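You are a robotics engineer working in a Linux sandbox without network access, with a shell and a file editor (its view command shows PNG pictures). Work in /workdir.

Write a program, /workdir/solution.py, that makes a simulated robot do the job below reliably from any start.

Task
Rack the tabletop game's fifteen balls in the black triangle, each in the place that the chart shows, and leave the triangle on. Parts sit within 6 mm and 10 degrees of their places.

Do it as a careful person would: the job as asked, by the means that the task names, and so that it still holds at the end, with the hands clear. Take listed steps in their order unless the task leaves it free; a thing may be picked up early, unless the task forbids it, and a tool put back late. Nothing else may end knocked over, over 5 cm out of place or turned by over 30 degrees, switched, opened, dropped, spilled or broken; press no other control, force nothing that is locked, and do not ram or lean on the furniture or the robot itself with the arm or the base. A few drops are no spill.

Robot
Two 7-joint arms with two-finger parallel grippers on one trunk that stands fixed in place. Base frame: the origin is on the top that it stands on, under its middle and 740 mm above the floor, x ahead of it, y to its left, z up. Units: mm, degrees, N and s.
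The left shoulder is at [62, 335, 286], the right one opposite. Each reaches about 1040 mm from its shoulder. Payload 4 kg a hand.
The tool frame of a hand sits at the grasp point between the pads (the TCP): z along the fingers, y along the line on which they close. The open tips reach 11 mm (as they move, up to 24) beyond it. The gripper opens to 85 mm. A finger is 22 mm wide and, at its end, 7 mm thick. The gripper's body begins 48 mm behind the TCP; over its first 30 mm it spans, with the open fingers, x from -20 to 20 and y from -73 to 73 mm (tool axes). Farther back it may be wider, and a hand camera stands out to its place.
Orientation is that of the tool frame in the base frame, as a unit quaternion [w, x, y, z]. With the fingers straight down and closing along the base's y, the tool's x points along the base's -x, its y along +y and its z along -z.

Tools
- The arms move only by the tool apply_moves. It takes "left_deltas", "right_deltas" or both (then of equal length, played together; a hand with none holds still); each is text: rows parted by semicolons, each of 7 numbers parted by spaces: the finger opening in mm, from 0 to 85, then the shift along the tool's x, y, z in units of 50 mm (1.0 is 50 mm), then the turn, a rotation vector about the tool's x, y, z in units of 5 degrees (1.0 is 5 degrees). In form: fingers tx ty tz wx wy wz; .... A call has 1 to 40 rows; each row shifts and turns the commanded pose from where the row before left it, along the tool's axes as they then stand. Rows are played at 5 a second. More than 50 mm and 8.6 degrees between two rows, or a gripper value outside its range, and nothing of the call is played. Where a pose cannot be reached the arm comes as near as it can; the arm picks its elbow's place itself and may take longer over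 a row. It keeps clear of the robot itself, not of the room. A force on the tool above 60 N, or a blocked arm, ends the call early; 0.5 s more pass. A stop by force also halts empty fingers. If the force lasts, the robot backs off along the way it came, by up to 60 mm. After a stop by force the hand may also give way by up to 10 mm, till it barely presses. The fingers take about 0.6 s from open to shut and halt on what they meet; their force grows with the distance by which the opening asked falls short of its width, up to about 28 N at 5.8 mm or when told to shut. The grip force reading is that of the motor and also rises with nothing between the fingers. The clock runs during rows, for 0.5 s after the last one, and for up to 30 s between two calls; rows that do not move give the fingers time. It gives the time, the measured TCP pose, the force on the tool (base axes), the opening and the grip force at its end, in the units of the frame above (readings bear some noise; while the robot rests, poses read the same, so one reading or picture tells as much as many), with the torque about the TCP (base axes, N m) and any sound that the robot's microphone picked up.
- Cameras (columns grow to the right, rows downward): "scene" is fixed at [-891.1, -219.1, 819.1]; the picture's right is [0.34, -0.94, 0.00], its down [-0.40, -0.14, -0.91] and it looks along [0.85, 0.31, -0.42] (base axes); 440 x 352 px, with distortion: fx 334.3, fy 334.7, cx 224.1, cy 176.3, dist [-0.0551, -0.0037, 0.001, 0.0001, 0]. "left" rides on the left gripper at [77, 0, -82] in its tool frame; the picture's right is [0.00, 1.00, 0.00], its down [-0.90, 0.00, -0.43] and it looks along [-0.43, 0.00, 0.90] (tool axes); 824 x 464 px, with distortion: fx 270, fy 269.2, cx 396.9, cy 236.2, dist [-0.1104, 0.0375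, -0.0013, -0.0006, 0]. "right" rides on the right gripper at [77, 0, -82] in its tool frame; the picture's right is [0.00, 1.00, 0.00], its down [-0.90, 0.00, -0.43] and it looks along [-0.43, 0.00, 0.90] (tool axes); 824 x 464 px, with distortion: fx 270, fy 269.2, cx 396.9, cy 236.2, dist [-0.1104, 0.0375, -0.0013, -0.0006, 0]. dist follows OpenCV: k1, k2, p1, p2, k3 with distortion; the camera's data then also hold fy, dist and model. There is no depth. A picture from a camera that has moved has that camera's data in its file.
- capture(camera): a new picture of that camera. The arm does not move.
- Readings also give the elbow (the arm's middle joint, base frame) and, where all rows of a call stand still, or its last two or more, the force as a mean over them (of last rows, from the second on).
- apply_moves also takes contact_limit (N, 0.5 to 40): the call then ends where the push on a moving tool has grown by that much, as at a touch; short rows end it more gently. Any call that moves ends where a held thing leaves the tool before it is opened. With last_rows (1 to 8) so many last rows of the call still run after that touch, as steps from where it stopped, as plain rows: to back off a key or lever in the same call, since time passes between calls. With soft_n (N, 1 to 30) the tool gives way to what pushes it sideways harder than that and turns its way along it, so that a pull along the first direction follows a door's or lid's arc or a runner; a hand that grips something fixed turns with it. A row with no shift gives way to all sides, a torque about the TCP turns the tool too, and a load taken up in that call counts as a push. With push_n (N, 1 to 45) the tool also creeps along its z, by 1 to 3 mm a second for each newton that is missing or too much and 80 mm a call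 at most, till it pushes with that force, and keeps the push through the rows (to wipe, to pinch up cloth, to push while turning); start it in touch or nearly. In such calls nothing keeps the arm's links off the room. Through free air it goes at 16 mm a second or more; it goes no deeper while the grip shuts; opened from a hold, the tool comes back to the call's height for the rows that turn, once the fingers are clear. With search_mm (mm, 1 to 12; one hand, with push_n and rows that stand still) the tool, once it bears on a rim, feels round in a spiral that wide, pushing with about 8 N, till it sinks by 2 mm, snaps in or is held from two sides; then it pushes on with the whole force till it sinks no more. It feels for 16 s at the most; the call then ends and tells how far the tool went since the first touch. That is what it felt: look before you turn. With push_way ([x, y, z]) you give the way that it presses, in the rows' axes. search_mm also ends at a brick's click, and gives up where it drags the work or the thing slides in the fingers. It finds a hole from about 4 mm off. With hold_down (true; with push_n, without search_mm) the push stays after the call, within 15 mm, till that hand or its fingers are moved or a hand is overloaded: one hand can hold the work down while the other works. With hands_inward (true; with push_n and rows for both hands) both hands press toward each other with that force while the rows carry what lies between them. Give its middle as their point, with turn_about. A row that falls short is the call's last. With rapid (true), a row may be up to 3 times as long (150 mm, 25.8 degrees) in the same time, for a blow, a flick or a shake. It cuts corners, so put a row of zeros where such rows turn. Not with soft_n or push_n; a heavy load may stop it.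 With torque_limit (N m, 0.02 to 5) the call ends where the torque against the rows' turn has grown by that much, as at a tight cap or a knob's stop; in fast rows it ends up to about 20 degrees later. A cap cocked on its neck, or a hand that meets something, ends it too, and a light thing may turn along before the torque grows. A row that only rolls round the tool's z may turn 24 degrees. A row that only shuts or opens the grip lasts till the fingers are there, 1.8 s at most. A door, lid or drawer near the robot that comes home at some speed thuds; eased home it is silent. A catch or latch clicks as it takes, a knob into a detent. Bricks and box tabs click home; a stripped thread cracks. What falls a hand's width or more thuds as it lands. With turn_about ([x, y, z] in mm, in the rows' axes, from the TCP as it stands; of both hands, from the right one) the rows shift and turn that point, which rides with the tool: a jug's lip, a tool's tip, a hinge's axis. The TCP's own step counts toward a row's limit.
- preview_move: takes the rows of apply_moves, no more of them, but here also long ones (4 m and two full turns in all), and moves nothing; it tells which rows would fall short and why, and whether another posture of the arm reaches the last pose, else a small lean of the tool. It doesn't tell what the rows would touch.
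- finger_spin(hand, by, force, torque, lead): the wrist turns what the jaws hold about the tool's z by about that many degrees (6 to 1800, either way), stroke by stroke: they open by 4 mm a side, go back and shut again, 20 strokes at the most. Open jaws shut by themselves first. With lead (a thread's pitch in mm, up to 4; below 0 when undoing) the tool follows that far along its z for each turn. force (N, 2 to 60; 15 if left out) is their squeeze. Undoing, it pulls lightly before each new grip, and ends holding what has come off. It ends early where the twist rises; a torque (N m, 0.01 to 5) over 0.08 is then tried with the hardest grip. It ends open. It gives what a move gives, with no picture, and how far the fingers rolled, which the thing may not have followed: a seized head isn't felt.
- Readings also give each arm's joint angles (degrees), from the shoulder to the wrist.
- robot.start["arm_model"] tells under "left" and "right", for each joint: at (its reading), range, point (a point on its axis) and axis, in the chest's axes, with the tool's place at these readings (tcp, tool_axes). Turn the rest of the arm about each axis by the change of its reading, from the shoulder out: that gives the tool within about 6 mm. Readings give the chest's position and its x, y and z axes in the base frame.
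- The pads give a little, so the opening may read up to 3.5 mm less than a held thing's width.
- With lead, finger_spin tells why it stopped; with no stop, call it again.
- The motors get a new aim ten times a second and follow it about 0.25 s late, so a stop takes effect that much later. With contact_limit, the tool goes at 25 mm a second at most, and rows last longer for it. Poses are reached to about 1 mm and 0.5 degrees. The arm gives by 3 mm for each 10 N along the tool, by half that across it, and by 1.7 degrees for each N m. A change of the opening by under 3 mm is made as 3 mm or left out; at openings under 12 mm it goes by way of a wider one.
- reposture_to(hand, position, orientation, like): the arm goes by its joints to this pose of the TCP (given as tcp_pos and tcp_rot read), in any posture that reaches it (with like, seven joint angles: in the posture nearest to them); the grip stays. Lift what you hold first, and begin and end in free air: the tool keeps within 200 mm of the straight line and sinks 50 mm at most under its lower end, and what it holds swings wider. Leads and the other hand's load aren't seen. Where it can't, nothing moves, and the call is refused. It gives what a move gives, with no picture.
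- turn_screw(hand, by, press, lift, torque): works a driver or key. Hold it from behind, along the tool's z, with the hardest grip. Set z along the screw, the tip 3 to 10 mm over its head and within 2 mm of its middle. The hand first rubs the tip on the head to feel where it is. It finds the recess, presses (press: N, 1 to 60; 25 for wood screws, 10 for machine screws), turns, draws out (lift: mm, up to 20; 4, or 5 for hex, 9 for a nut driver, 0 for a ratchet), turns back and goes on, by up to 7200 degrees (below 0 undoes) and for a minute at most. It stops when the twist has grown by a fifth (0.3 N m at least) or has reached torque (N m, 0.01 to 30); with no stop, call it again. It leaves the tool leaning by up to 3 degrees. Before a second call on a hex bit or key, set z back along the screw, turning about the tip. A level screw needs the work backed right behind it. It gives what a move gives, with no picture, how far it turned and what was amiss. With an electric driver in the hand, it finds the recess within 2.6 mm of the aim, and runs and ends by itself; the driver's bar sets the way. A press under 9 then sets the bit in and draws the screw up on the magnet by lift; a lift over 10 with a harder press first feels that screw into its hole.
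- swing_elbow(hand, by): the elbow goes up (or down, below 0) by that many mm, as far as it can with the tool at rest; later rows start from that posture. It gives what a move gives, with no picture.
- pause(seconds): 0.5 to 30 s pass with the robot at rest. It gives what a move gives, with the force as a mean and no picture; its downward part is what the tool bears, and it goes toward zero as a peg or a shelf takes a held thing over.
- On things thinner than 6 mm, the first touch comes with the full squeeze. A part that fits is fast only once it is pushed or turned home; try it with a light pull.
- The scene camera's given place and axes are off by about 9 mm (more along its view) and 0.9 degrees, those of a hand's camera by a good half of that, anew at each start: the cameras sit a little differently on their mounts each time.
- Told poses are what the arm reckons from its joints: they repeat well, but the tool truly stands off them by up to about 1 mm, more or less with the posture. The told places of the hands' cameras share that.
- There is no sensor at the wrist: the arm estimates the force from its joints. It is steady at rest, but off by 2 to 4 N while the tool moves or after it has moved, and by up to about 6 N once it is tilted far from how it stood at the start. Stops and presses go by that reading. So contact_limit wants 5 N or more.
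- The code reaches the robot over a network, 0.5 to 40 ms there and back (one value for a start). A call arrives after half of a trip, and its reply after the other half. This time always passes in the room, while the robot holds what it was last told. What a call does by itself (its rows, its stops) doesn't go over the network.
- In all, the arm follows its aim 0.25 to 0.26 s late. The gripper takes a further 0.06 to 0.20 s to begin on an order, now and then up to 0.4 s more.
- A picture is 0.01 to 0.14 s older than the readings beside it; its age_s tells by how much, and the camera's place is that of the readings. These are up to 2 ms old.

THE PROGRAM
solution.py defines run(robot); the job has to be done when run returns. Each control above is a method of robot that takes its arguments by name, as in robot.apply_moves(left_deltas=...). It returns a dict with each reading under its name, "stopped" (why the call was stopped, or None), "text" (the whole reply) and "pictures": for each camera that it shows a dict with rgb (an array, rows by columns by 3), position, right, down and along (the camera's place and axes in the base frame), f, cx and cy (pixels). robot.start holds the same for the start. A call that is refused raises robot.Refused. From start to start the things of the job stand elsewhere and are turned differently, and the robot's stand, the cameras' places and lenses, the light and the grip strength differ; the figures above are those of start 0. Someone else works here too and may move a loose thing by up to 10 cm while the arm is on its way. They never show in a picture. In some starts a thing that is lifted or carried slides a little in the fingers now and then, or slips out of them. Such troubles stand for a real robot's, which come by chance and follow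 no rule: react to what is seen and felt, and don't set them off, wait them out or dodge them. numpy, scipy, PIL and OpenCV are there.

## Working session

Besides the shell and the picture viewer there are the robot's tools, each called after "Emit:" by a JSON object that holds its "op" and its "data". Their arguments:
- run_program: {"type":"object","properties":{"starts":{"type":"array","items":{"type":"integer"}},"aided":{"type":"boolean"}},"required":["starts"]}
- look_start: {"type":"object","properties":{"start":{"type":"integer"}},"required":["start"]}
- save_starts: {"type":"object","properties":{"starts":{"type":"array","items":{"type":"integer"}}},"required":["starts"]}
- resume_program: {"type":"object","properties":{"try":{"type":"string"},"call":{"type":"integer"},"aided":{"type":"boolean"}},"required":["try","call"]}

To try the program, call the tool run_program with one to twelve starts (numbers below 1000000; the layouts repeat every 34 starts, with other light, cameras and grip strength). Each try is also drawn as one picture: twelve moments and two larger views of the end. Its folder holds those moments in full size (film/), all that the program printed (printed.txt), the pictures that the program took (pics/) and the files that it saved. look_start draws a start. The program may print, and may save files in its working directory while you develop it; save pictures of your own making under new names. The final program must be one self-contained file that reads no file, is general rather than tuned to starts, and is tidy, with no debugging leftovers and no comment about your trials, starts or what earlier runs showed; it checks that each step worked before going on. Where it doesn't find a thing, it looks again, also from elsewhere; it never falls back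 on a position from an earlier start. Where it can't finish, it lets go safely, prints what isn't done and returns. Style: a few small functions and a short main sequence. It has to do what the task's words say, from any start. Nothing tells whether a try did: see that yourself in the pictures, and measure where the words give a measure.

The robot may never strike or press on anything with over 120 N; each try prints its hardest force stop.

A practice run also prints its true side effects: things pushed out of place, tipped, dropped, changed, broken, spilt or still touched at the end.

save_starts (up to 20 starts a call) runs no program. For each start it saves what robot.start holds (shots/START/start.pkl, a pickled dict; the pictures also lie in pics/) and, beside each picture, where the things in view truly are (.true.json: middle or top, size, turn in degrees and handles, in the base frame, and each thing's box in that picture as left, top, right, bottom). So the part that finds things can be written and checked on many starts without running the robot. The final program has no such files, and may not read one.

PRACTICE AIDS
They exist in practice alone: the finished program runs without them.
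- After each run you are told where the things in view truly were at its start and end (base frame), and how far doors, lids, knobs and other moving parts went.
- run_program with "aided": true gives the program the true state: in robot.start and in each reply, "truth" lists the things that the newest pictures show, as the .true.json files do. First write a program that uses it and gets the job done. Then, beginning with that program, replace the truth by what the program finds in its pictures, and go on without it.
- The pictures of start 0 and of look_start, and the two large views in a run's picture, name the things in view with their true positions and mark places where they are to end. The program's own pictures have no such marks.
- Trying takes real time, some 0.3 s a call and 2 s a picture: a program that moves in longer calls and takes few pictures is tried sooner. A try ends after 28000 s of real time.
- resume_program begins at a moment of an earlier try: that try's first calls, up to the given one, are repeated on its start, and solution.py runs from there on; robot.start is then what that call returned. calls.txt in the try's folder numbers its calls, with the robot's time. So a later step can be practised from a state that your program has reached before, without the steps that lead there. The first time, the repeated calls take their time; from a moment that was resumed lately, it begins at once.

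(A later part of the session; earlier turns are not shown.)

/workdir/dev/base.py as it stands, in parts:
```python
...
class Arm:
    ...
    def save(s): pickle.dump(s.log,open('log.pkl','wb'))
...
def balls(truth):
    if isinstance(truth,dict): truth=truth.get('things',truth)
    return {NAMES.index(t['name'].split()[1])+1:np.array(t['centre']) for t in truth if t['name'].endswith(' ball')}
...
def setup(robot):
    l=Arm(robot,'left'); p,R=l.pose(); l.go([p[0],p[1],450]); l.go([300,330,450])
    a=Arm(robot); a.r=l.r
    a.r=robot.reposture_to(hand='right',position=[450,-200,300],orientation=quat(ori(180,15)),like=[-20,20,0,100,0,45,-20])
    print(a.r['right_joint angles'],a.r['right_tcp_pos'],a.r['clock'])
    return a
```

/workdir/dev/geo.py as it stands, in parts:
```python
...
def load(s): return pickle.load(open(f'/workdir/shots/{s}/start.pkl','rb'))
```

Emit:
{"op": "run_program", "data": {"starts": [1,5], "aided": true}}

```text
start 1: the program ran to its end; ended at 297 s after 281 calls; force stops 0; side effects: none; picture: runs/007_start1/film.png
truly, at the start (base frame, mm): mini one ball middle [505.0, -85.0, 69.0], turned 26.0 degrees; mini nine ball middle [434.0, -259.0, 69.0], turned 32.0 degrees; mini two ball middle [367.0, -258.0, 69.0], turned 34.0 degrees; mini three ball middle [436.0, -89.0, 69.0], turned -9.0 degrees; mini eight ball middle [578.0, -173.0, 69.0], turned 17.0 degrees; mini ten ball middle [579.0, -86.0, 69.0], turned -4.0 degrees; mini eleven ball middle [371.0, -86.0, 69.0], turned -4.0 degrees; mini four ball middle [304.0, -256.0, 69.0], turned 5.0 degrees; mini twelve ball middle [511.0, -173.0, 69.0], turned -18.0 degrees; mini five ball middle [437.0, -169.0, 69.0], turned -29.0 degrees; mini six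 ball middle [581.0, -253.0, 69.0], turned -3.0 degrees; mini thirteen ball middle [506.0, -257.0, 69.0], turned -17.0 degrees; mini fourteen ball middle [295.0, -87.0, 69.0], turned -9.0 degrees; mini seven ball middle [305.0, -174.0, 69.0], turned -1.0 degrees; mini fifteen ball middle [370.0, -167.0, 69.0], turned 15.0 degrees; rack chart middle [671.0, 236.0, 120.0], turned -5.0 degrees
truly, at the end (base frame, mm): mini one ball middle [661.0, -165.0, 69.0], turned 25.0 degrees; mini nine ball middle [694.0, -184.0, 69.0], turned 92.0 degrees; mini two ball middle [693.0, -145.0, 69.0], turned -25.0 degrees; mini three ball middle [727.0, -205.0, 69.0], turned -9.0 degrees; mini eight ball middle [726.0, -164.0, 69.0], turned 18.0 degrees; mini ten ball middle [728.0, -126.0, 69.0], turned -4.0 degrees; mini eleven ball middle [761.0, -223.0, 69.0], turned 56.0 degrees; mini four ball middle [761.0, -184.0, 69.0], turned 65.0 degrees; mini twelve ball middle [762.0, -145.0, 69.0], turned -17.0 degrees; mini five ball middle [761.0, -107.0, 69.0], turned -88.0 degrees; mini six ball middle [793.0, -242.0, 69.0], turned -62.0 degrees; mini thirteen ball middle [794.0, -203.0, 69.0], turned -77.0 degrees; mini fourteen ball middle [794.0, -165.0, 69.0], turned -9.0 degrees; mini seven ball middle [795.0, -127.0, 69.0], turned 59.0 degrees; mini fifteen ball middle [795.0, -89.0, 69.0], turned 74.0 degrees; black triangle middle [727.0, -165.0, 62.0], turned 90.0 degrees
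e [[0.3, 0.2, -0.1]]
   PLACE 3 yaw 0 h 10.0 in hand [ 0.5 -0.2 10. ] shift [-0.1  0.2  0.2] [5.1, 64.0, -19.4, 40.0, 18.1, 77.9, -17.8]
RACK 14:-1,0 12:0,0 7:0,-1 4:0,0 13:-1,1 5:0,-1 11:0,0 15:0,-2 6:-2,1 2:0,0 9:0,0 10:1,0 3:0,1 [[727.0, -165.0, 62.0]] 69.0
   fine [[-0.3, 0.5, 0.3], [0.2, 0.0, -0.2]]
   fine [[-0.5, -0.2, -0.1], [-0.2, 0.0, 0.5]]
   PLACE 1 yaw 0 h 10.0 in hand [-0.3  0.  12. ] shift [ 0.1 -0.2  0.1] [6.5, 55.1, -20.3, 60.4, 17.9, 67.5, -25.5]
RACK 14:-1,0 12:0,0 7:0,-1 4:0,0 13:-1,1 5:0,-1 11:0,0 15:0,-2 6:-2,1 2:0,0 9:0,0 10:1,0 3:0,1 1:1,0 [[727.0, -165.0, 62.0]] 69.0
   fine [[-0.9, 0.2, 0.1], [0.6, 0.0, 0.3], [0.2, -0.3, 0.4]]
   fine [[-1.0, 0.0, -1.1], [0.6, 0.0, -0.2], [-0.3, 0.8, 0.5], [-0.3, -0.6, -0.2]]
   PLACE 8 yaw 0 h 22.0 in hand [ 0.5  0.  21. ] shift [ 0.  -0.1  0.3] [8.7, 64.8, -19.3, 36.0, 17.6, 80.6, -19.8]
RACK 14:-1,0 12:1,1 7:0,-1 4:0,0 13:-1,1 5:0,0 11:0,0 15:0,-2 6:-2,1 2:-1,1 9:0,0 10:1,0 3:0,-1 1:1,0 8:-1,1 [[727.0, -165.0, 62.0]] 69.0
.........................................................................................................................................................................................................................................................................................................................................................................................................................................................................................................................................................................................................................................................................................................................................................................................................................................................................................................................................................................................................................................................................................................................................................................................................................................................................................................................................................................................................................................................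...................................................................................................

start 5: the program ran to its end; ended at 309 s after 286 calls; force stops 0; side effects: none; picture: runs/007_start5/film.png
truly, at the start (base frame, mm): mini one ball middle [455.0, -85.0, 69.0], turned 26.0 degrees; mini nine ball middle [384.0, -259.0, 69.0], turned 32.0 degrees; mini two ball middle [317.0, -258.0, 69.0], turned 34.0 degrees; mini three ball middle [386.0, -89.0, 69.0], turned -9.0 degrees; mini eight ball middle [528.0, -173.0, 69.0], turned 17.0 degrees; mini ten ball middle [529.0, -86.0, 69.0], turned -4.0 degrees; mini eleven ball middle [321.0, -86.0, 69.0], turned -4.0 degrees; mini four ball middle [254.0, -256.0, 69.0], turned 5.0 degrees; mini twelve ball middle [461.0, -173.0, 69.0], turned -18.0 degrees; mini five ball middle [387.0, -169.0, 69.0], turned -29.0 degrees; mini six ball middle [531.0, -253.0, 69.0], turned -3.0 degrees; mini thirteen ball middle [456.0, -257.0, 69.0], turned -17.0 degrees; mini fourteen ball middle [245.0, -87.0, 69.0], turned -9.0 degrees; mini seven ball middle [255.0, -174.0, 69.0], turned -1.0 degrees; mini fifteen ball middle [320.0, -167.0, 69.0], turned 15.0 degrees; rack chart middle [592.0, 255.0, 120.0], turned 7.0 degrees
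truly, at the end (base frame, mm): mini one ball middle [611.0, -165.0, 69.0], turned 26.0 degrees; mini nine ball middle [644.0, -184.0, 69.0], turned 92.0 degrees; mini two ball middle [644.0, -145.0, 69.0], turned -26.0 degrees; mini three ball middle [677.0, -204.0, 69.0], turned -9.0 degrees; mini eight ball middle [678.0, -165.0, 69.0], turned 17.0 degrees; mini ten ball middle [678.0, -126.0, 69.0], turned -4.0 degrees; mini eleven ball middle [711.0, -224.0, 69.0], turned 57.0 degrees; mini four ball middle [711.0, -185.0, 69.0], turned 64.0 degrees; mini twelve ball middle [711.0, -145.0, 69.0], turned -19.0 degrees; mini five ball middle [711.0, -107.0, 69.0], turned -88.0 degrees; mini six ball middle [744.0, -242.0, 69.0], turned -63.0 degrees; mini thirteen ball middle [744.0, -203.0, 69.0], turned -77.0 degrees; mini fourteen ball middle [744.0, -165.0, 69.0], turned -9.0 degrees; mini seven ball middle [745.0, -126.0, 69.0], turned 59.0 degrees; mini fifteen ball middle [744.0, -88.0, 69.0], turned 76.0 degrees; black triangle middle [678.0, -165.0, 62.0], turned 90.0 degrees
4]]
   fine [[-0.6, 0.2, -0.6], [-0.7, 0.0, 0.1], [0.8, 0.0, -0.3], [0.0, -0.1, 0.8]]
   PLACE 3 yaw 0 h 10.0 in hand [-0.5 -0.2 10. ] shift [0.  0.  0.1] [3.2, 56.0, -19.8, 58.6, 17.6, 68.0, -21.4]
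RACK 14:-1,0 12:0,1 7:0,0 4:0,-1 13:-1,1 5:0,0 11:0,-1 15:-1,-1 6:-1,1 2:0,1 9:0,0 10:1,0 3:0,0 [[678.0, -165.0, 62.0]] 69.0
   fine [[0.0, 0.6, 0.6], [-0.4, 0.3, -0.3]]
   fine [[0.0, -0.4, -0.3]]
   PLACE 1 yaw 0 h 10.0 in hand [-0.3  0.  10. ] shift [0.1 0.  0.1] [6.2, 48.9, -20.0, 74.3, 17.3, 59.9, -28.3]
RACK 14:-1,0 12:0,1 7:0,0 4:0,-1 13:-1,1 5:0,0 11:0,-1 15:-1,-1 6:-1,1 2:0,1 9:0,0 10:1,0 3:0,0 1:1,0 [[678.0, -165.0, 62.0]] 69.0
   fine [[0.4, 0.5, 0.9], [0.3, -0.4, -0.6], [0.1, -0.1, -0.1]]
   fine [[-0.5, 0.3, -0.2], [-0.1, 0.1, -0.2]]
   PLACE 8 yaw 0 h 21.0 in hand [ 0.5  0.  23. ] shift [0. 0. 0.] [7.5, 56.9, -19.2, 53.9, 16.8, 71.9, -23.7]
RACK 14:-1,0 12:0,1 7:0,0 4:0,-1 13:-1,1 5:0,0 11:0,-1 15:-1,-1 6:-1,1 2:0,1 9:0,0 10:1,0 3:0,0 1:1,0 8:1,0 [[678.0, -165.0, 62.0]] 69.0
............................................................................................................................................................................................................................................................................................................................................................................................................................................................................................................................................................................................................................................................................................................................................................................................................................................................................................................................................................................................................................................................................................................................................................................................................................................................................................................................................................................................................................................................................................................................................................
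```

```bash
cd /workdir; cut -c1-170 runs/*7_start1/printed.txt | grep -v '^\.\.\.' | head -64; grep -E 'RACK|LOST|STOP|go' runs/*7_start5/printed.txt | cut -c1-170 | tail -8
```

```text
[4.9, 6.4, -19.8, 103.6, 10.1, 57.1, -28.9] [450.2, -199.7, 299.6] 12.2
   fine [[-0.5, 0.6, -0.3], [0.6, -0.3, -0.0], [0.6, -0.2, 0.1], [-0.9, 0.1, -0.2]]
   fine [[0.3, -0.7, 0.1], [0.1, 0.3, -0.9], [0.2, -0.1, 0.1]]
   PLACE 14 yaw 0 h 0 in hand [-0.7  0.   1. ] shift [-0.1  0.2 -0.3] [9.6, 70.7, -15.7, 26.4, 15.7, 75.8, -16.8]
RACK 14:-1,0 [[728.0, -165.0, 62.0]] 69.0
   fine [[0.4, -0.4, 0.9], [0.4, 0.1, 0.0]]
   fine [[-0.9, -0.2, -0.2], [0.3, -0.2, -0.4]]
   PLACE 12 yaw 0 h 0 in hand [-0.1 -0.4  0. ] shift [0. 0. 0.] [11.4, 70.8, -16.9, 25.8, 16.2, 81.3, -18.5]
RACK 14:-1,0 12:0,0 [[728.0, -165.0, 62.0]] 69.0
go [ 791.5 -127.1  137.6] err [ 0.1  3.  -1.9] 0.31 w 37.9 F [1.3, 1.0, 1.1] t 65.8 J [11.6, 71.0, -29.8, 19.1, 29.1, 82.5, 39.3]
   fine [[0.1, -0.5, 1.0], [-0.0, -0.2, -0.4]]
   fine [[0.2, 0.2, 0.1]]
   PLACE 7 yaw 60 h 8.0 in hand [ 0.3  0.2 10. ] shift [0.  0.2 0.1] [10.2, 71.3, -29.1, 26.3, 29.1, 75.6, 37.0]
RACK 14:-1,0 12:0,0 7:1,-1 [[728.0, -165.0, 62.0]] 69.0
go [ 760.7 -184.5  137.9] err [-0.2  3.7 -0.3] 0.46 w 37.9 F [1.4, 0.1, 1.1] t 84.9 J [8.1, 71.6, -31.9, 16.8, 30.2, 92.6, 43.6]
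   fine [[-0.1, -1.1, 0.6], [-0.2, 0.2, -0.4]]
   fine [[-0.1, -0.0, 0.2]]
   PLACE 4 yaw 60 h 0 in hand [-0.1  0.4  1. ] shift [-0.1  0.1 -0.5] [6.3, 72.4, -31.2, 24.9, 30.1, 84.7, 41.0]
RACK 14:-1,0 12:0,0 7:1,-1 4:0,0 [[728.0, -165.0, 62.0]] 69.0
   fine [[0.1, -0.4, -0.3]]
   fine [[0.2, 0.1, 0.6]]
   PLACE 13 yaw -60 h 8.0 in hand [-0.7  0.8  9. ] shift [ 0.   0.1 -0.1] [7.9, 70.0, -9.3, 25.3, 9.0, 78.3, -71.6]
RACK 14:-1,0 12:0,0 7:1,-1 4:0,0 13:1,-1 [[728.0, -165.0, 62.0]] 69.0
   fine [[0.7, -0.5, 0.7], [-0.3, 0.6, -1.3], [0.3, -0.4, 1.0], [0.6, -0.3, -0.8]]
   fine [[0.3, -0.4, 0.6]]
   PLACE 5 yaw -60 h 0 in hand [-0.1 -0.2  0. ] shift [-0.1 -0.2 -0.5] [16.4, 69.9, -5.0, 26.5, 4.5, 78.7, -78.8]
RACK 14:-1,0 12:0,0 7:0,-1 4:0,0 13:1,-1 5:0,1 [[728.0, -165.0, 62.0]] 69.0
   fine [[-0.1, -0.5, 0.8], [-0.3, -0.4, -0.9], [0.1, 0.3, 1.1], [0.3, 0.5, 0.1]]
   fine [[0.2, 0.0, -0.1]]
   PLACE 11 yaw 60 h 0 in hand [-0.1 -0.8  0. ] shift [0. 0. 0.] [4.1, 73.1, -27.8, 22.2, 26.3, 87.5, 45.9]
RACK 14:-1,0 12:0,0 7:0,-1 4:0,0 13:-1,-1 5:1,-1 11:0,0 [[727.0, -165.0, 62.0]] 69.0
   fine [[0.4, -0.8, 0.5], [0.2, 1.1, -0.8], [-0.2, -0.6, -0.5], [0.1, 0.5, 1.1]]
   fine [[0.7, 0.1, 0.0], [0.8, -0.4, 0.0], [-1.0, 0.9, -0.1], [0.3, -0.3, 0.0]]
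   PLACE 15 yaw 60 h 16.0 in hand [ 0.3 -0.6 17. ] shift [ 0.  -0.1 -0.2] [12.0, 70.9, -31.5, 27.2, 30.9, 73.3, 34.3]
RACK 14:-1,0 12:0,0 7:0,-1 4:0,0 13:-1,-1 5:0,-1 11:0,0 15:0,-2 [[727.0, -165.0, 62.0]] 69.0
   fine [[0.1, -0.3, 0.3]]
   fine [[-0.1, -0.1, -0.7], [-0.1, 0.3, 0.5]]
   PLACE 6 yaw -60 h 13.0 in hand [-0.7  0.6 13. ] shift [0.1 0.3 0.2] [4.8, 70.7, -10.4, 22.8, 9.6, 81.6, -68.6]
RACK 14:-1,0 12:0,0 7:0,-1 4:0,0 13:-1,1 5:0,-1 11:0,0 15:0,-2 6:-2,0 [[727.0, -166.0, 62.0]] 69.0
   fine [[-0.1, 0.0, -0.2]]
   fine [[0.7, -0.4, 0.4], [-1.2, -0.1, 0.1], [1.3, 0.2, 0.2], [-0.8, 0.5, 0.2]]
   PLACE 2 yaw -60 h 0 in hand [ 0.1 -0.4  0. ] shift [-0.1 -0.1 -1.1] [14.1, 60.1, -6.0, 48.6, 5.9, 71.8, -79.0]
RACK 14:-1,0 12:0,0 7:0,-1 4:0,0 13:-1,1 5:0,-1 11:0,0 15:0,-2 6:-2,0 2:0,0 [[727.0, -165.0, 62.0]] 69.0
   fine [[-0.8, 0.2, -0.3], [0.6, 0.1, 0.8], [-0.1, -0.3, -0.9], [0.2, 0.0, 1.0]]
   fine [[-0.6, 0.1, 0.5], [0.3, 0.0, 0.1]]
   PLACE 9 yaw 60 h 0 in hand [0.1 0.4 1. ] shift [-0.1  0.1 -0.3] [1.2, 62.2, -33.0, 51.4, 30.2, 73.5, 32.2]
RACK 14:-1,0 12:0,0 7:0,-1 4:0,0 13:-1,1 5:0,-1 11:0,0 15:0,-2 6:-2,0 2:0,0 9:0,0 [[727.0, -165.0, 62.0]] 69.0
   fine [[-0.6, -0.2, 0.8], [0.2, 0.2, -0.8], [0.3, 0.1, 0.6]]
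   fine [[-0.6, 0.4, -0.3], [0.0, -1.1, -0.3], [0.4, 0.8, 0.5], [-0.4, 0.1, 0.7]]
   PLACE 10 yaw 0 h 10.0 in hand [-1.5 -0.8  9. ] shift [0.  0.1 0.1] [12.5, 68.2, -18.9, 30.3, 17.3, 83.0, -22.0]
RACK 14:-1,0 12:0,0 7:0,-1 4:0,0 13:-1,1 5:0,-1 11:-1,0 15:0,-2 6:-2,1 2:0,0 9:0,0 10:1,0 [[727.0, -165.0, 62.0]] 69.0
   fine [[-0.2, 0.7, -0.3], [0.2, 0.0, 0.0]]
   fine [[0.3, 0.2, -0.1]]
   PLACE 3 yaw 0 h 10.0 in hand [ 0.5 -0.2 10. ] shift [-0.1  0.2  0.2] [5.1, 64.0, -19.4, 40.0, 18.1, 77.9, -17.8]
RACK 14:-1,0 12:0,0 7:0,-1 4:0,0 13:-1,1 5:0,-1 11:0,0 15:0,-2 6:-2,1 2:0,0 9:0,0 10:1,0 3:0,1 [[727.0, -165.0, 62.0]] 69.0
   fine [[-0.3, 0.5, 0.3], [0.2, 0.0, -0.2]]
   fine [[-0.5, -0.2, -0.1], [-0.2, 0.0, 0.5]]
   PLACE 1 yaw 0 h 10.0 in hand [-0.3  0.  12. ] shift [ 0.1 -0.2  0.1] [6.5, 55.1, -20.3, 60.4, 17.9, 67.5, -25.5]
RACK 14:-1,0 12:0,0 7:0,-1 4:0,0 13:-1,1 5:0,-1 11:0,0 15:0,-2 6:-2,1 2:0,0 9:0,0 10:1,0 3:0,1 1:1,0 [[727.0, -165.0, 62.0]] 69.0
   fine [[-0.9, 0.2, 0.1], [0.6, 0.0, 0.3], [0.2, -0.3, 0.4]]
   fine [[-1.0, 0.0, -1.1], [0.6, 0.0, -0.2], [-0.3, 0.8, 0.5], [-0.3, -0.6, -0.2]]
   PLACE 8 yaw 0 h 22.0 in hand [ 0.5  0.  21. ] shift [ 0.  -0.1  0.3] [8.7, 64.8, -19.3, 36.0, 17.6, 80.6, -19.8]
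RACK 14:-1,0 12:1,1 7:0,-1 4:0,0 13:-1,1 5:0,0 11:0,0 15:0,-2 6:-2,1 2:-1,1 9:0,0 10:1,0 3:0,-1 1:1,0 8:-1,1 [[727.0, -165.0, 62.0]] 69.0
RACK 14:-1,0 12:0,1 7:0,0 4:0,-1 13:-1,1 5:-1,0 11:0,-1 15:-1,-1 [[678.0, -165.0, 62.0]] 69.0
RACK 14:-1,0 12:0,1 7:0,0 4:0,-1 13:-1,1 5:-1,0 11:0,-1 15:-1,-1 6:-1,1 [[678.0, -165.0, 62.0]] 69.0
RACK 14:-1,0 12:0,1 7:0,0 4:0,-1 13:-1,1 5:-1,0 11:0,-1 15:-1,-1 6:-1,1 2:0,1 [[678.0, -165.0, 62.0]] 69.0
RACK 14:-1,0 12:0,1 7:0,0 4:0,-1 13:-1,1 5:-1,0 11:0,-1 15:-1,-1 6:-1,1 2:0,1 9:0,0 [[678.0, -165.0, 62.0]] 69.0
RACK 14:-1,0 12:0,1 7:0,0 4:0,-1 13:-1,1 5:0,0 11:0,-1 15:-1,-1 6:-1,1 2:0,1 9:0,0 10:1,0 [[678.0, -165.0, 62.0]] 69.0
RACK 14:-1,0 12:0,1 7:0,0 4:0,-1 13:-1,1 5:0,0 11:0,-1 15:-1,-1 6:-1,1 2:0,1 9:0,0 10:1,0 3:0,0 [[678.0, -165.0, 62.0]] 69.0
RACK 14:-1,0 12:0,1 7:0,0 4:0,-1 13:-1,1 5:0,0 11:0,-1 15:-1,-1 6:-1,1 2:0,1 9:0,0 10:1,0 3:0,0 1:1,0 [[678.0, -165.0, 62.0]] 69.0
RACK 14:-1,0 12:0,1 7:0,0 4:0,-1 13:-1,1 5:0,0 11:0,-1 15:-1,-1 6:-1,1 2:0,1 9:0,0 10:1,0 3:0,0 1:1,0 8:1,0 [[678.0, -165.0, 62.0]] 69.0
```

```bash
cd /workdir; ls runs; cat > dev/vis.py <<'E'
import cv2
import numpy as np
from scipy.ndimage import maximum_filter
from scipy.optimize import least_squares, linear_sum_assignment
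from scipy.spatial.transform import Rotation

RADIUS = 19.0
UP = np.array([0.0, 0.0, 1.0])


def unit(v):
    return v / np.linalg.norm(v, axis=-1, keepdims=True)


def circle(count):
    angle = np.arange(count) * 2 * np.pi / count
    return np.stack([np.cos(angle), np.sin(angle)], -1)


class View:
    """A picture of the hand camera, with the camera's place corrected by the mount's error."""

    def __init__(self, picture, mount=np.zeros(6)):
        self.picture = picture
        self.rgb = cv2.GaussianBlur(picture["rgb"].astype(np.float32), (0, 0), 0.7)
        self.remount(mount)

    def remount(self, mount):
        told = np.array([self.picture[k] for k in ("right", "down", "along")]).T
        self.axes = told @ Rotation.from_rotvec(mount[3:], degrees=True).as_matrix()
        self.eye = self.picture["position"] + told @ mount[:3]

    def pixels(self, points):
        p = self.picture
        k1, k2, p1, p2, k3 = np.float32(p["dist"])
        x, y, z = np.moveaxis(np.float32(points - self.eye) @ np.float32(self.axes), -1, 0)
        x, y = x / np.maximum(z, 1), y / np.maximum(z, 1)
        r = x * x + y * y
        gain = 1 + r * (k1 + r * (k2 + r * k3))
        return (p["f"] * (x * gain + 2 * p1 * x * y + p2 * (r + 2 * x * x)) + p["cx"],
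                p["fy"] * (y * gain + 2 * p2 * x * y + p1 * (r + 2 * y * y)) + p["cy"])

    def sees(self, points):
        """True for points that are in the picture and not behind the open fingers."""
        u, v = self.pixels(points)
        between = (abs(u - self.picture["cx"]) < 75) & (v < 405)
        return (u > 2) & (u < self.rgb.shape[1] - 3) & (v > 2) & ((v < 265) | between)

    def colours(self, points):
        u, v = (np.float32(a).reshape(len(points), -1) for a in self.pixels(points))
        return cv2.remap(self.rgb, u, v, cv2.INTER_LINEAR).reshape(points.shape)

    def at_height(self, points, z):
        """Where the lines of sight through the points meet the level z."""
        return self.eye + (points - self.eye) * (z - self.eye[2]) / (points[..., 2:] - self.eye[2])

    def across(self, centres, offsets):
        """Points seen at the offsets (in ball radii) from the middle of balls at the centres."""
        sight = centres - self.eye
        first = unit(np.cross(sight, self.axes[:, 1]))
        frame = np.stack([first, unit(np.cross(sight, first))], -2)
        size = RADIUS / np.sqrt(1 - RADIUS ** 2 / (sight ** 2).sum(-1))
        return centres[..., None, :] + offsets @ (frame * size[..., None, None])


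def level_grid(low, high, z, step):
    x, y = np.meshgrid(np.arange(low[0], high[0], step), np.arange(low[1], high[1], step), indexing="ij")
    return np.stack([x, y, np.full(x.shape, z)], -1)


def roundness(view, centres, band=0.1):
    """How much the picture looks like a ball's outline at each centre: 1 at best."""
    inner, outer = (view.colours(view.across(centres, circle(36) * s)) for s in (1 - band, 1 + band))
    radial = ((outer - inner) ** 2).sum(-1)
    around = sum(((np.roll(c, 1, 1) - c) ** 2).sum(-1) for c in (inner, outer)) / 2
    return ((radial - around) / (radial + around + 8 ** 2)).mean(1)


def edge_offsets(profiles, steps, reach):
    """Place and strength of the clearest colour step of each profile near its middle."""
    slope = np.linalg.norm(np.gradient(profiles, axis=1), axis=-1)
    peak = np.clip((slope * np.exp(-0.5 * (steps / reach) ** 2)).argmax(1), 2, len(steps) - 3)
    near = peak[:, None] + np.arange(-2, 3)
    weight = np.take_along_axis(slope, near, 1) ** 4 + 1e-9
    return (steps[near] * weight).sum(1) / weight.sum(1), weight.max(1) ** 0.25


def robust_fit(design, values, scale):
    """Linear fit that ignores outliers; gives the solution and each value's weight."""
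    weight = np.ones(len(values))
    for width in scale * np.array([4, 3, 2, 1.5, 1, 1]):
        fit = np.linalg.solve(design.T * weight @ design + 1e-3 * np.eye(design.shape[1]), design.T * weight @ values)
        weight = 1 / (1 + ((values - design @ fit) / width) ** 2) ** 2
    return fit, weight


def fit_ball(view, centre):
    """Fits the outline; gives the centre (its distance told by its size) and the share that fits."""
    rim, steps = circle(72), np.linspace(-0.24, 0.24, 33)
    for reach in (0.16, 0.1, 0.07, 0.07):
        points = view.across(centre, (rim[:, None] * (1 + steps)[:, None]).reshape(-1, 2))
        offsets, _ = edge_offsets(view.colours(points.reshape(72, -1, 3)), steps, reach)
        fit, weight = robust_fit(np.c_[rim, np.ones(72)], offsets, 0.035)
        centre = view.eye + (view.across(centre, fit[None, :2])[0] - view.eye) / (1 + fit[2])
    return centre, weight.mean()
E
cat > dev/t1.py <<'E'
import sys,pickle,time; sys.path.insert(0,'/workdir/dev')
from vis import *
from base import balls
from PIL import Image
def cands(view,z=69,lo=(140,-345),hi=(930,15),th=0.25):
    g=level_grid(lo,hi,z,2.5); ok=view.sees(g); s=np.zeros(ok.shape)
    pts=g[ok]; s[ok]=np.concatenate([roundness(view,c) for c in np.array_split(pts,len(pts)//8000+1)])
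    pk=(s==maximum_filter(s,9))&(s>th)
    return g[pk],s[pk],s
if __name__=='__main__':
    L=pickle.load(open('runs/006_start4/log.pkl','rb')); M=pickle.load(open('runs/007_start5/log.pkl','rb'))
    ims=[]
    for e in [L[1],L[4],M[-1],L[-1]]:
        v=View(e['pic']); t=time.time(); c,s,m=cands(v); B=balls(e['truth']); im=e['pic']['rgb'].copy()
        out=[]
        for p,sc in sorted(zip(c,s),key=lambda a:-a[1]):
            q,w=fit_ball(v,p); q2=v.at_height(q,69)
            n=min(B,key=lambda k:np.linalg.norm(v.at_height(B[k],69)-q2)); d=np.linalg.norm(v.at_height(B[n],69)-q2)
            out.append(f'{n if d<12 else "X"}:{sc:.2f}/{w:.2f}/{roundness(v,q[None],.06)[0]:.2f}/z{q[2]:.0f}')
            u,vv=v.pixels(v.across(q,circle(40)))
            cv2.polylines(im,[np.int32(np.c_[u,vv]*16)],True,(0,255,0) if d<12 else (0,255,255),1,cv2.LINE_AA,4)
        print(e['tag'],round(time.time()-t,2),' '.join(out)); ims.append(im)
    Image.fromarray(np.vstack([np.hstack(ims[:2]),np.hstack(ims[2:])])).save('/tmp/a.png')
E
python3 dev/t1.py
```

```text
002_start1
004_start1
005_start1
006_start0
006_start1
006_start4
006_start7
007_start1
007_start5
cal 0.17 1:0.97/0.98/0.96/z70 5:0.96/0.90/0.95/z69 9:0.96/0.93/0.95/z68 2:0.95/0.81/0.91/z63 13:0.93/0.91/0.93/z70 3:0.88/0.81/0.82/z70 12:0.84/0.77/0.75/z61 4:0.83/0.81/0.75/z61 11:0.78/0.83/0.74/z72 7:0.69/0.62/0.60/z54 15:0.64/0.70/0.52/z55 14:0.48/0.53/0.24/z51 14:0.48/0.69/0.70/z72 X:0.45/0.40/0.20/z-42 X:0.44/0.26/0.21/z-42 X:0.33/0.35/0.14/z63 X:0.31/0.49/0.23/z74 X:0.28/0.45/0.07/z73 X:0.27/0.45/0.05/z72 X:0.27/0.42/0.09/z63 X:0.26/0.50/0.12/z84 X:0.26/0.51/0.14/z71
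cal 0.23 5:0.97/0.91/0.94/z71 1:0.96/0.90/0.92/z72 2:0.96/0.91/0.95/z63 9:0.94/0.91/0.93/z70 13:0.93/0.92/0.91/z71 8:0.87/0.80/0.80/z55 4:0.86/0.86/0.80/z57 10:0.84/0.79/0.78/z70 12:0.81/0.69/0.74/z57 14:0.80/0.73/0.74/z68 3:0.80/0.73/0.69/z71 X:0.74/0.35/0.62/z81 11:0.71/0.80/0.67/z72 7:0.70/0.77/0.70/z55 15:0.69/0.69/0.60/z63 6:0.67/0.59/0.62/z52 X:0.59/0.56/0.85/z101 X:0.41/0.51/0.26/z59 X:0.37/0.59/0.61/z65 X:0.37/0.51/0.15/z85 X:0.34/0.52/0.15/z55 X:0.34/0.49/0.21/z78 X:0.31/0.56/0.13/z83 X:0.30/0.53/0.09/z65 X:0.29/0.40/0.16/z70 X:0.29/0.50/0.14/z68 X:0.28/0.40/0.12/z74 X:0.27/0.50/0.11/z70 X:0.27/0.40/0.02/z65 X:0.27/0.51/0.13/z66 X:0.26/0.47/0.08/z58 X:0.26/0.38/0.05/z67
rack 0.13 13:0.78/0.78/0.67/z72 1:0.77/0.77/0.68/z71 9:0.77/0.77/0.73/z73 3:0.73/0.67/0.60/z72 6:0.72/0.81/0.65/z71 5:0.70/0.81/0.64/z73 11:0.70/0.66/0.55/z71 15:0.66/0.66/0.60/z73 10:0.63/0.78/0.58/z72 2:0.63/0.78/0.61/z74 14:0.63/0.80/0.58/z72 7:0.58/0.69/0.53/z76 X:0.55/0.47/0.56/z45 12:0.49/0.72/0.46/z73 4:0.48/0.55/0.19/z71 X:0.46/0.43/0.42/z42 8:0.38/0.45/0.17/z86 X:0.28/0.47/0.13/z79 X:0.27/0.49/0.12/z74 X:0.26/0.44/0.07/z78 X:0.25/0.44/0.10/z73
rack 0.13 13:0.83/0.83/0.70/z71 11:0.78/0.81/0.63/z71 3:0.77/0.82/0.75/z72 14:0.74/0.77/0.65/z71 6:0.73/0.64/0.70/z69 12:0.72/0.74/0.67/z74 10:0.70/0.84/0.67/z73 X:0.64/0.51/0.54/z65 9:0.64/0.74/0.58/z70 X:0.63/0.42/0.55/z58 5:0.61/0.66/0.49/z73 15:0.59/0.66/0.60/z72 1:0.56/0.46/0.32/z67 X:0.46/0.46/0.38/z53 8:0.31/0.43/0.21/z58 X:0.28/0.42/0.03/z80 X:0.27/0.50/0.14/z76 X:0.26/0.43/0.08/z74 X:0.26/0.41/0.13/z61 X:0.26/0.49/0.09/z72
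```

View /tmp/a.png

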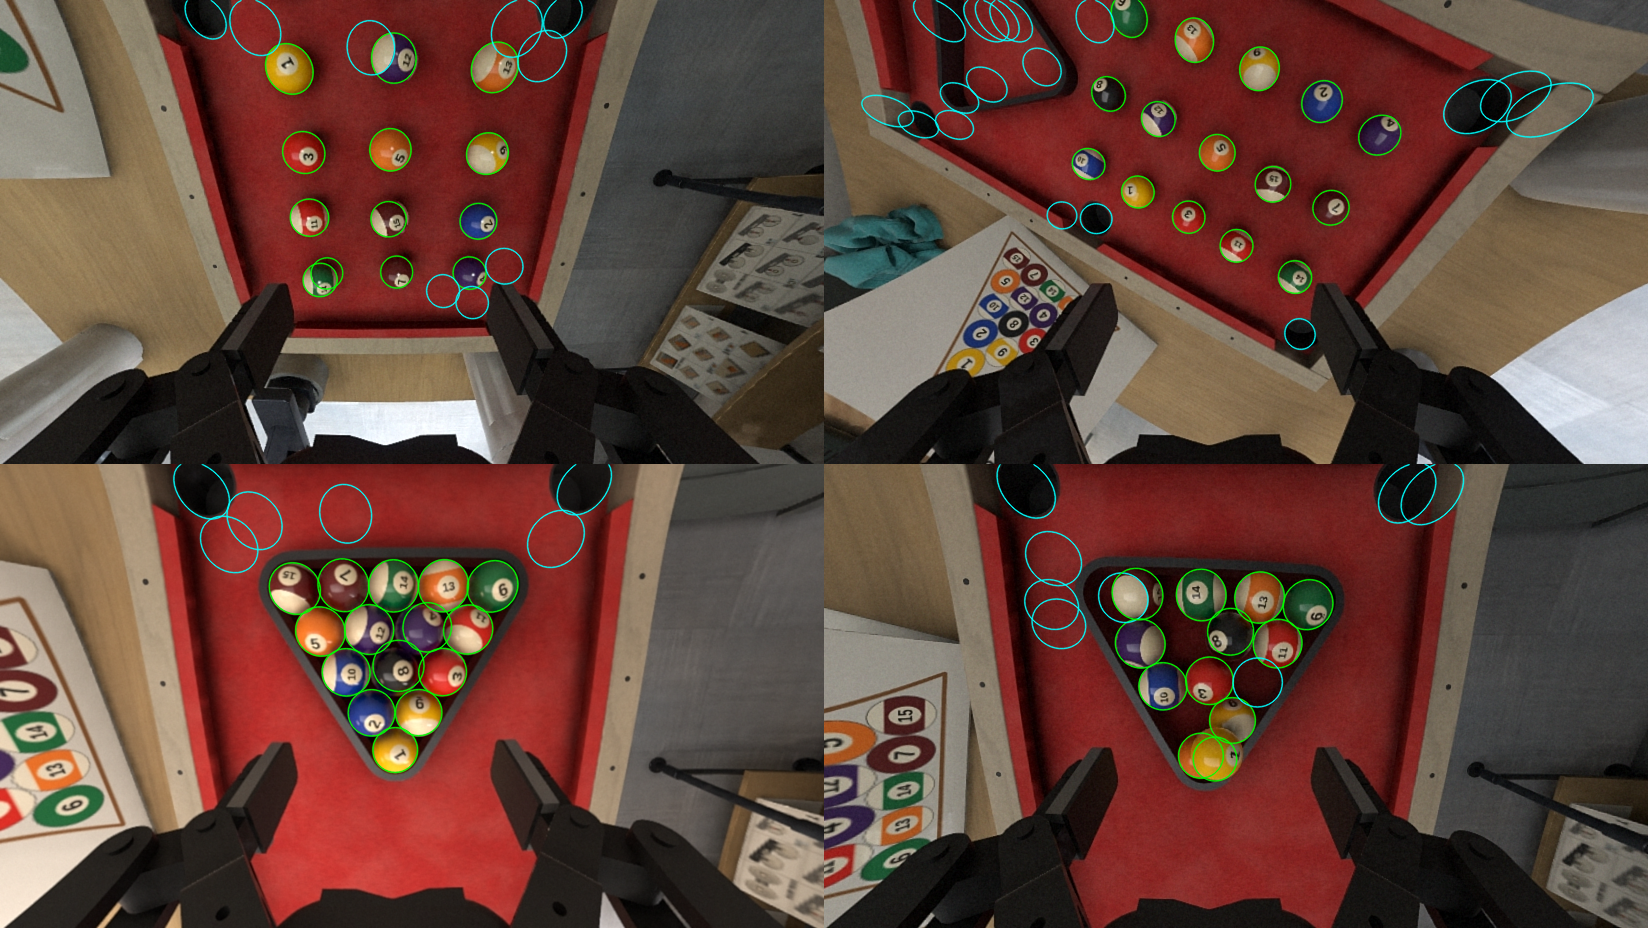

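```bash
cd /workdir; python3 - <<'E'
import pickle,numpy as np,cv2
from PIL import Image
M=pickle.load(open('runs/007_start5/log.pkl','rb')); N=pickle.load(open('runs/007_start1/log.pkl','rb')); L=pickle.load(open('runs/006_start4/log.pkl','rb'))
def z(im,x,y,w,h,s): return cv2.resize(im[y:y+h,x:x+w],None,fx=s,fy=s,interpolation=cv2.INTER_CUBIC)
a=z(M[-1]['pic']['rgb'],250,75,290,250,2.4); b=z(N[-5]['pic']['rgb'],250,75,290,250,2.4)
h=[e for e in L if e['tag']=='hover']; c=z(h[1]['pic']['rgb'],250,60,290,200,2.4)
k=[e for e in N if e['tag']=='carry']; d=z(k[-1]['pic']['rgb'],250,170,290,200,2.4)
Image.fromarray(np.vstack([np.hstack([a,b]),np.hstack([c,d])])).save('/tmp/a.png')
E
```

```text
(no output)
```

View /tmp/a.png

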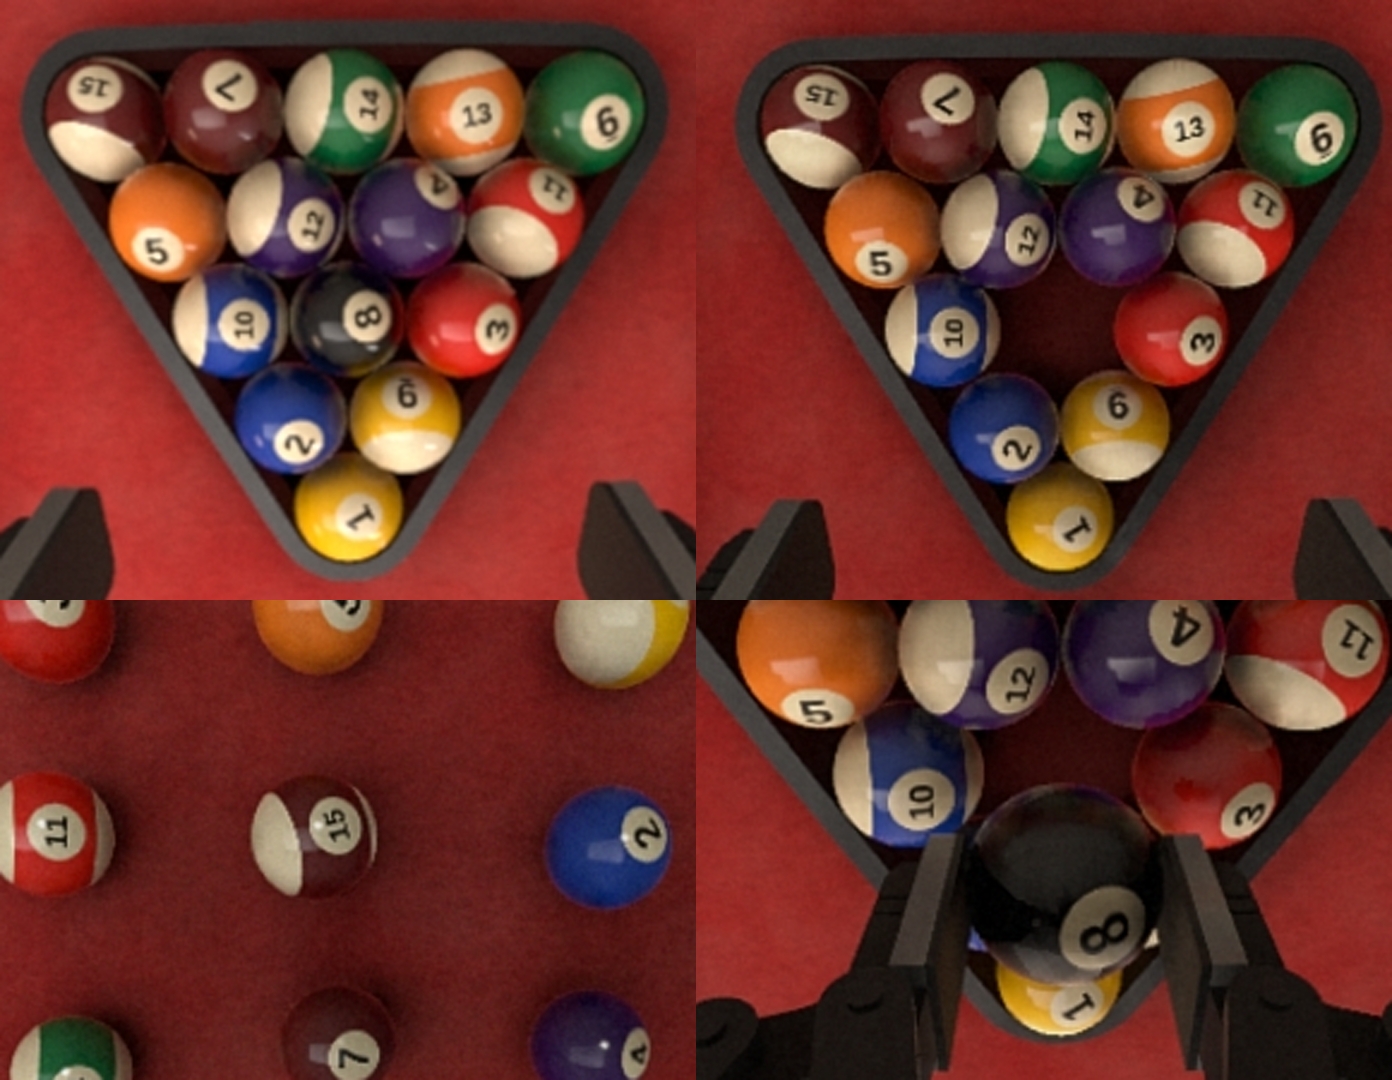

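```bash
cd /workdir; cat > dev/t2.py <<'E'
import sys,pickle,time,json; sys.path.insert(0,'/workdir/dev')
from vis import *
from base import balls
import t1
g=np.stack(np.meshgrid(*[np.linspace(-1,1,25)]*2),-1).reshape(-1,2); DISC=g[np.linalg.norm(g,axis=1)<0.86]
data=[]
for s in range(34):
    d=pickle.load(open(f'shots/{s}/start.pkl','rb'))
    for cam in('left','right'):
        v=View(d['pictures'][cam]); B=balls(json.load(open(f'shots/{s}/pics/000_{cam}.true.json')))
        c,sc,_=t1.cands(v,th=.4); px={}
        if len(c)==0: continue
        for n,b in B.items():
            k=np.argmin(np.linalg.norm(c-b,axis=1)+ -10*sc)
            if np.linalg.norm(c[k]-b)<16 and v.sees(v.across(c[k],circle(8))).all():
                q,w=fit_ball(v,c[k]); px[n]=v.colours(v.across(q[None],DISC))[0]
        if len(px)>5: data.append((s,cam,px))
pickle.dump(data,open('/tmp/px.pkl','wb'))
rows={n:[] for n in range(1,16)}; W=[]
for s,cam,px in data:
    al=np.concatenate(list(px.values())); m=al.min(1); white=np.median(al[m>np.percentile(m,90)],0); W.append(white)
    for n,p in px.items():
        p=p/white; wh=p.min(1)>0.55
        rows[n].append([*np.median(p[~wh],0),wh.mean()])
np.set_printoptions(precision=2,suppress=True,linewidth=200)
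print(len(data),'white',np.percentile(W,[0,50,100],axis=0).round())
for n,r in rows.items():
    r=np.array(r); print(n,len(r),'med',np.median(r,0),'lo',r.min(0),'hi',r.max(0))
E
python3 dev/t2.py
```

```text
67 white [[179. 156. 122.]
 [233. 210. 178.]
 [255. 255. 253.]]
1 65 med [0.96 0.76 0.14 0.24] lo [0.77 0.59 0.03 0.09] hi [1.07 0.98 0.41 0.49]
2 51 med [0.2  0.29 0.71 0.23] lo [0.16 0.25 0.55 0.04] hi [0.31 0.39 0.91 0.31]
3 66 med [0.85 0.2  0.17 0.18] lo [0.69 0.14 0.09 0.06] hi [0.99 0.31 0.26 0.32]
4 29 med [0.32 0.2  0.48 0.19] lo [0.23 0.15 0.36 0.  ] hi [0.43 0.28 0.54 0.28]
5 67 med [0.93 0.51 0.21 0.19] lo [0.79 0.4  0.17 0.03] hi [1.03 0.69 0.33 0.4 ]
6 58 med [0.19 0.5  0.32 0.13] lo [0.13 0.38 0.26 0.04] hi [0.3  0.64 0.39 0.31]
7 28 med [0.41 0.16 0.17 0.25] lo [0.31 0.09 0.1  0.  ] hi [0.52 0.22 0.23 0.33]
8 50 med [0.19 0.17 0.18 0.11] lo [0.15 0.13 0.14 0.03] hi [0.36 0.3  0.27 0.27]
9 62 med [0.85 0.67 0.27 0.6 ] lo [0.66 0.53 0.05 0.38] hi [1.03 0.89 0.46 0.85]
10 40 med [0.3  0.37 0.77 0.63] lo [0.19 0.26 0.54 0.22] hi [0.4  0.45 0.91 0.75]
11 53 med [0.79 0.27 0.23 0.45] lo [0.42 0.2  0.17 0.25] hi [0.97 0.4  0.36 0.73]
12 66 med [0.39 0.27 0.51 0.62] lo [0.29 0.19 0.4  0.35] hi [0.58 0.48 0.59 0.8 ]
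13 66 med [0.93 0.58 0.34 0.56] lo [0.42 0.14 0.14 0.35] hi [1.03 0.77 0.43 0.73]
14 27 med [0.26 0.48 0.34 0.44] lo [0.19 0.4  0.28 0.34] hi [0.36 0.59 0.41 0.72]
15 52 med [0.49 0.24 0.23 0.55] lo [0.37 0.13 0.12 0.31] hi [0.67 0.5  0.45 0.83]
```

```bash
cd /workdir; cat > dev/t3.py <<'E'
import sys,pickle; sys.path.insert(0,'/workdir/dev')
from vis import *
from PIL import Image
ims=[];rs=[]
for s in (0,1,4,7):
  L=pickle.load(open(f'runs/006_start{s}/log.pkl','rb'))
  print([ (e['tag'],e['r']['right_joint angles'][:3]) for e in L[:9]] if s==0 else '',end='')
  for e in [e for e in L if e['tag']=='chart'][:1]:
    p=e['pic']; K=np.array([[p['f'],0,p['cx']],[0,p['fy'],p['cy']],[0,0,1]])
    im=cv2.undistort(p['rgb'],K,np.array(p['dist']))
    m=cv2.GaussianBlur(im.min(2).astype(np.float32),(0,0),.7)
    ink=(m<0.8*cv2.morphologyEx(m,cv2.MORPH_CLOSE,np.ones((35,35)))).astype(np.uint8)
    for c in cv2.findContours(ink,cv2.RETR_LIST,cv2.CHAIN_APPROX_SIMPLE)[0]:
        h=cv2.convexHull(c); a=cv2.contourArea(h)
        if a<2000: continue
        A,t=cv2.minEnclosingTriangle(h.astype(np.float32))
        if a/A>.9: print(s,round(a),round(a/A,3),t.reshape(3,2).round().tolist()); cv2.polylines(im,[t.astype(np.int32)],True,(0,255,0))
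    ims.append(im[:330,150:650])
    if s==0: im0=cv2.undistort(p['rgb'],K,np.array(p['dist']))
a=np.vstack([np.hstack(ims[:2]),np.hstack(ims[2:])])
Image.fromarray(a).save('/tmp/a.png')
E
python3 dev/t3.py
```

```text
[('first', [6.7, 6.3, -17.7]), ('cal', [5.6, 8.4, -26.0]), ('cal', [6.0, -9.6, -23.9]), ('cal', [-10.0, -31.1, -42.0]), ('cal', [-55.3, -27.4, -70.1]), ('cal', [-118.2, -18.2, -105.9]), ('chart', [-146.2, -43.6, -128.3]), ('chart', [-147.6, -53.2, -133.3]), ('rack', [-133.0, -49.8, -114.8])]0 3886 0.926 [[368.0, 384.0], [398.0, 273.0], [323.0, 271.0]]
0 17055 0.998 [[273.0, 71.0], [368.0, 259.0], [475.0, 110.0]]
0 5496 0.948 [[246.0, 47.0], [545.0, 106.0], [248.0, 9.0]]
1 58602 0.924 [[346.0, 202.0], [17.0, 463.0], [502.0, 463.0]]
1 2624 0.936 [[314.0, 135.0], [253.0, 145.0], [306.0, 228.0]]
1 18963 0.943 [[427.0, 76.0], [203.0, 76.0], [322.0, 256.0]]
1 6415 0.91 [[176.0, 20.0], [176.0, 55.0], [570.0, 79.0]]
4 2446 0.907 [[842.0, 272.0], [747.0, 265.0], [772.0, 324.0]]
4 15300 0.993 [[305.0, 58.0], [380.0, 224.0], [510.0, 101.0]]
4 19342 0.997 [[299.0, 53.0], [392.0, 256.0], [510.0, 98.0]]
7 16082 0.902 [[672.0, 144.0], [605.0, 281.0], [803.0, 408.0]]
7 3380 0.976 [[394.0, 136.0], [318.0, 138.0], [370.0, 227.0]]
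7 20456 0.998 [[385.0, 258.0], [498.0, 80.0], [274.0, 69.0]]
```

View /tmp/a.png

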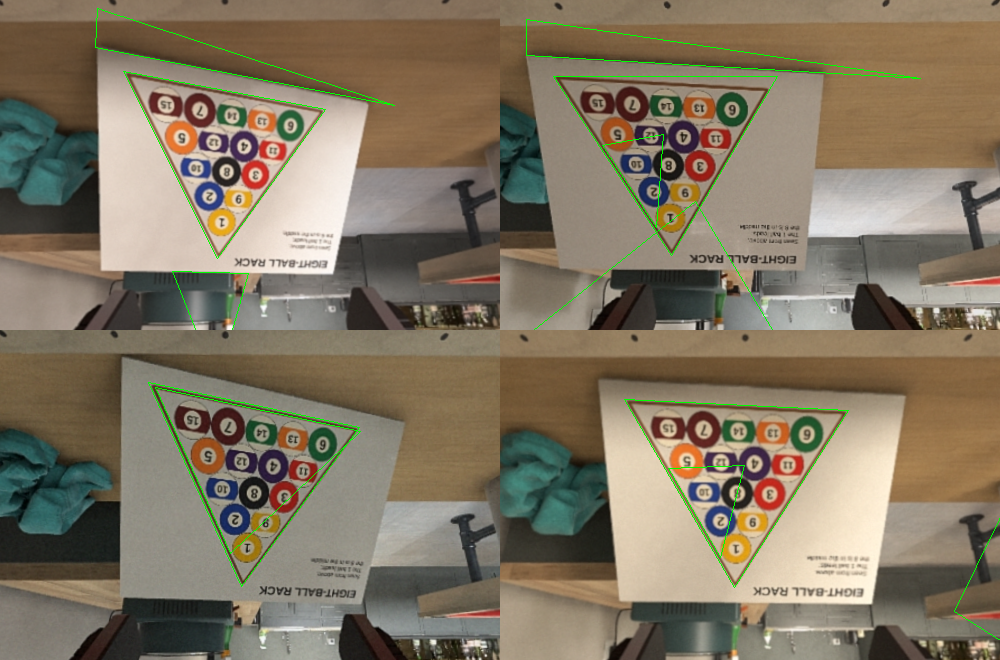

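```bash
cd /workdir; cat > dev/t4.py <<'E'
import sys,pickle; sys.path.insert(0,'/workdir/dev')
from vis import *
from PIL import Image
L=pickle.load(open(f'runs/006_start7/log.pkl','rb'))
p=[e for e in L if e['tag']=='chart'][0]['pic']; K=np.array([[p['f'],0,p['cx']],[0,p['fy'],p['cy']],[0,0,1]])
im=cv2.undistort(p['rgb'],K,np.array(p['dist']))
m=cv2.GaussianBlur(im.min(2).astype(np.float32),(0,0),.7)
ink=(m<0.8*cv2.morphologyEx(m,cv2.MORPH_CLOSE,np.ones((9,9)))).astype(np.uint8)
for c in cv2.findContours(ink,cv2.RETR_LIST,cv2.CHAIN_APPROX_SIMPLE)[0]:
    h=cv2.convexHull(c); a=cv2.contourArea(h)
    if a>15000:
        A,t=cv2.minEnclosingTriangle(h.astype(np.float32)); t=t.reshape(3,2); print(a/A,t)
        if a/A>.98: T=t
from scipy.ndimage import label,center_of_mass
# disc centres clicked by fitting: brute-force over inset and perspective
T=T[np.argsort(-T[:,1])]; T[1:]=T[1:][np.argsort(-T[1:,0])]
E=np.array([[0,0],[-.5,.866],[.5,.866]]); cen=E.mean(0)
def at(P,w):
    lam=np.linalg.solve(np.vstack([E.T,np.ones(3)]),np.vstack([P.reshape(-1,2).T,np.ones(P.size//2)])).T*w
    uv=(lam@T/lam.sum(1,keepdims=True)).astype(np.float32).reshape(len(P),-1,2)
    return cv2.remap(im,uv[...,0],uv[...,1],cv2.INTER_CUBIC)
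best=[]
for pitch in np.arange(.14,.18,.002):
  C=np.array([cen+pitch*np.array([j-i/2,(i-8/3)*.866]) for i in range(5) for j in range(i+1)])
  for w2 in np.arange(.8,1.25,.02):
    for w3 in np.arange(.8,1.25,.02):
      w=np.array([1,w2,w3]); a=at(C[:,None]+circle(16)*pitch*.19,w).min(-1).mean(); b=at(C[:,None]+circle(16)[[0,1,7,8,9,15]]*pitch*.36,w).min(-1).mean()
      best.append((a-b,pitch,w2,w3))
b=max(best); print(b)
g=np.stack(np.meshgrid(np.linspace(-.5,.5,700),np.linspace(-.05,.95,700)),-1); R=at(g,np.array([1,*b[2:]])); pitch=b[1]
for i in range(5):
  for j in range(i+1):
    c=cen+pitch*np.array([j-i/2,(i-8/3)*.866]); cv2.circle(R,(int((c[0]+.5)*700),int((c[1]+.05)*700)),int(pitch*350),(0,255,0),1)
# triangle wall profile
M=pickle.load(open('runs/007_start5/log.pkl','rb')); v=View(M[1]['pic']); g=level_grid((570,-285),(800,-45),74,1/3.05)[::-1,::-1]
W=v.colours(g).astype(np.uint8)[:700]
Image.fromarray(np.hstack([R,W])).save('/tmp/a.png')
E
python3 dev/t4.py
```

```text
0.9547343119540229 [[286.2477    77.10836 ]
 [385.01035  247.43816 ]
 [485.55798   88.390076]]
0.9960799296476598 [[384.9307   253.63573 ]
 [492.87646   83.195045]
 [279.40756   72.45447 ]]
0.997742708429485 [[274.2531    69.212654]
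 [384.57462  257.56644 ]
 [498.30142   80.41507 ]]
(np.float64(128.07361111111112), np.float64(0.15800000000000003), np.float64(0.8600000000000001), np.float64(0.8200000000000001))
```

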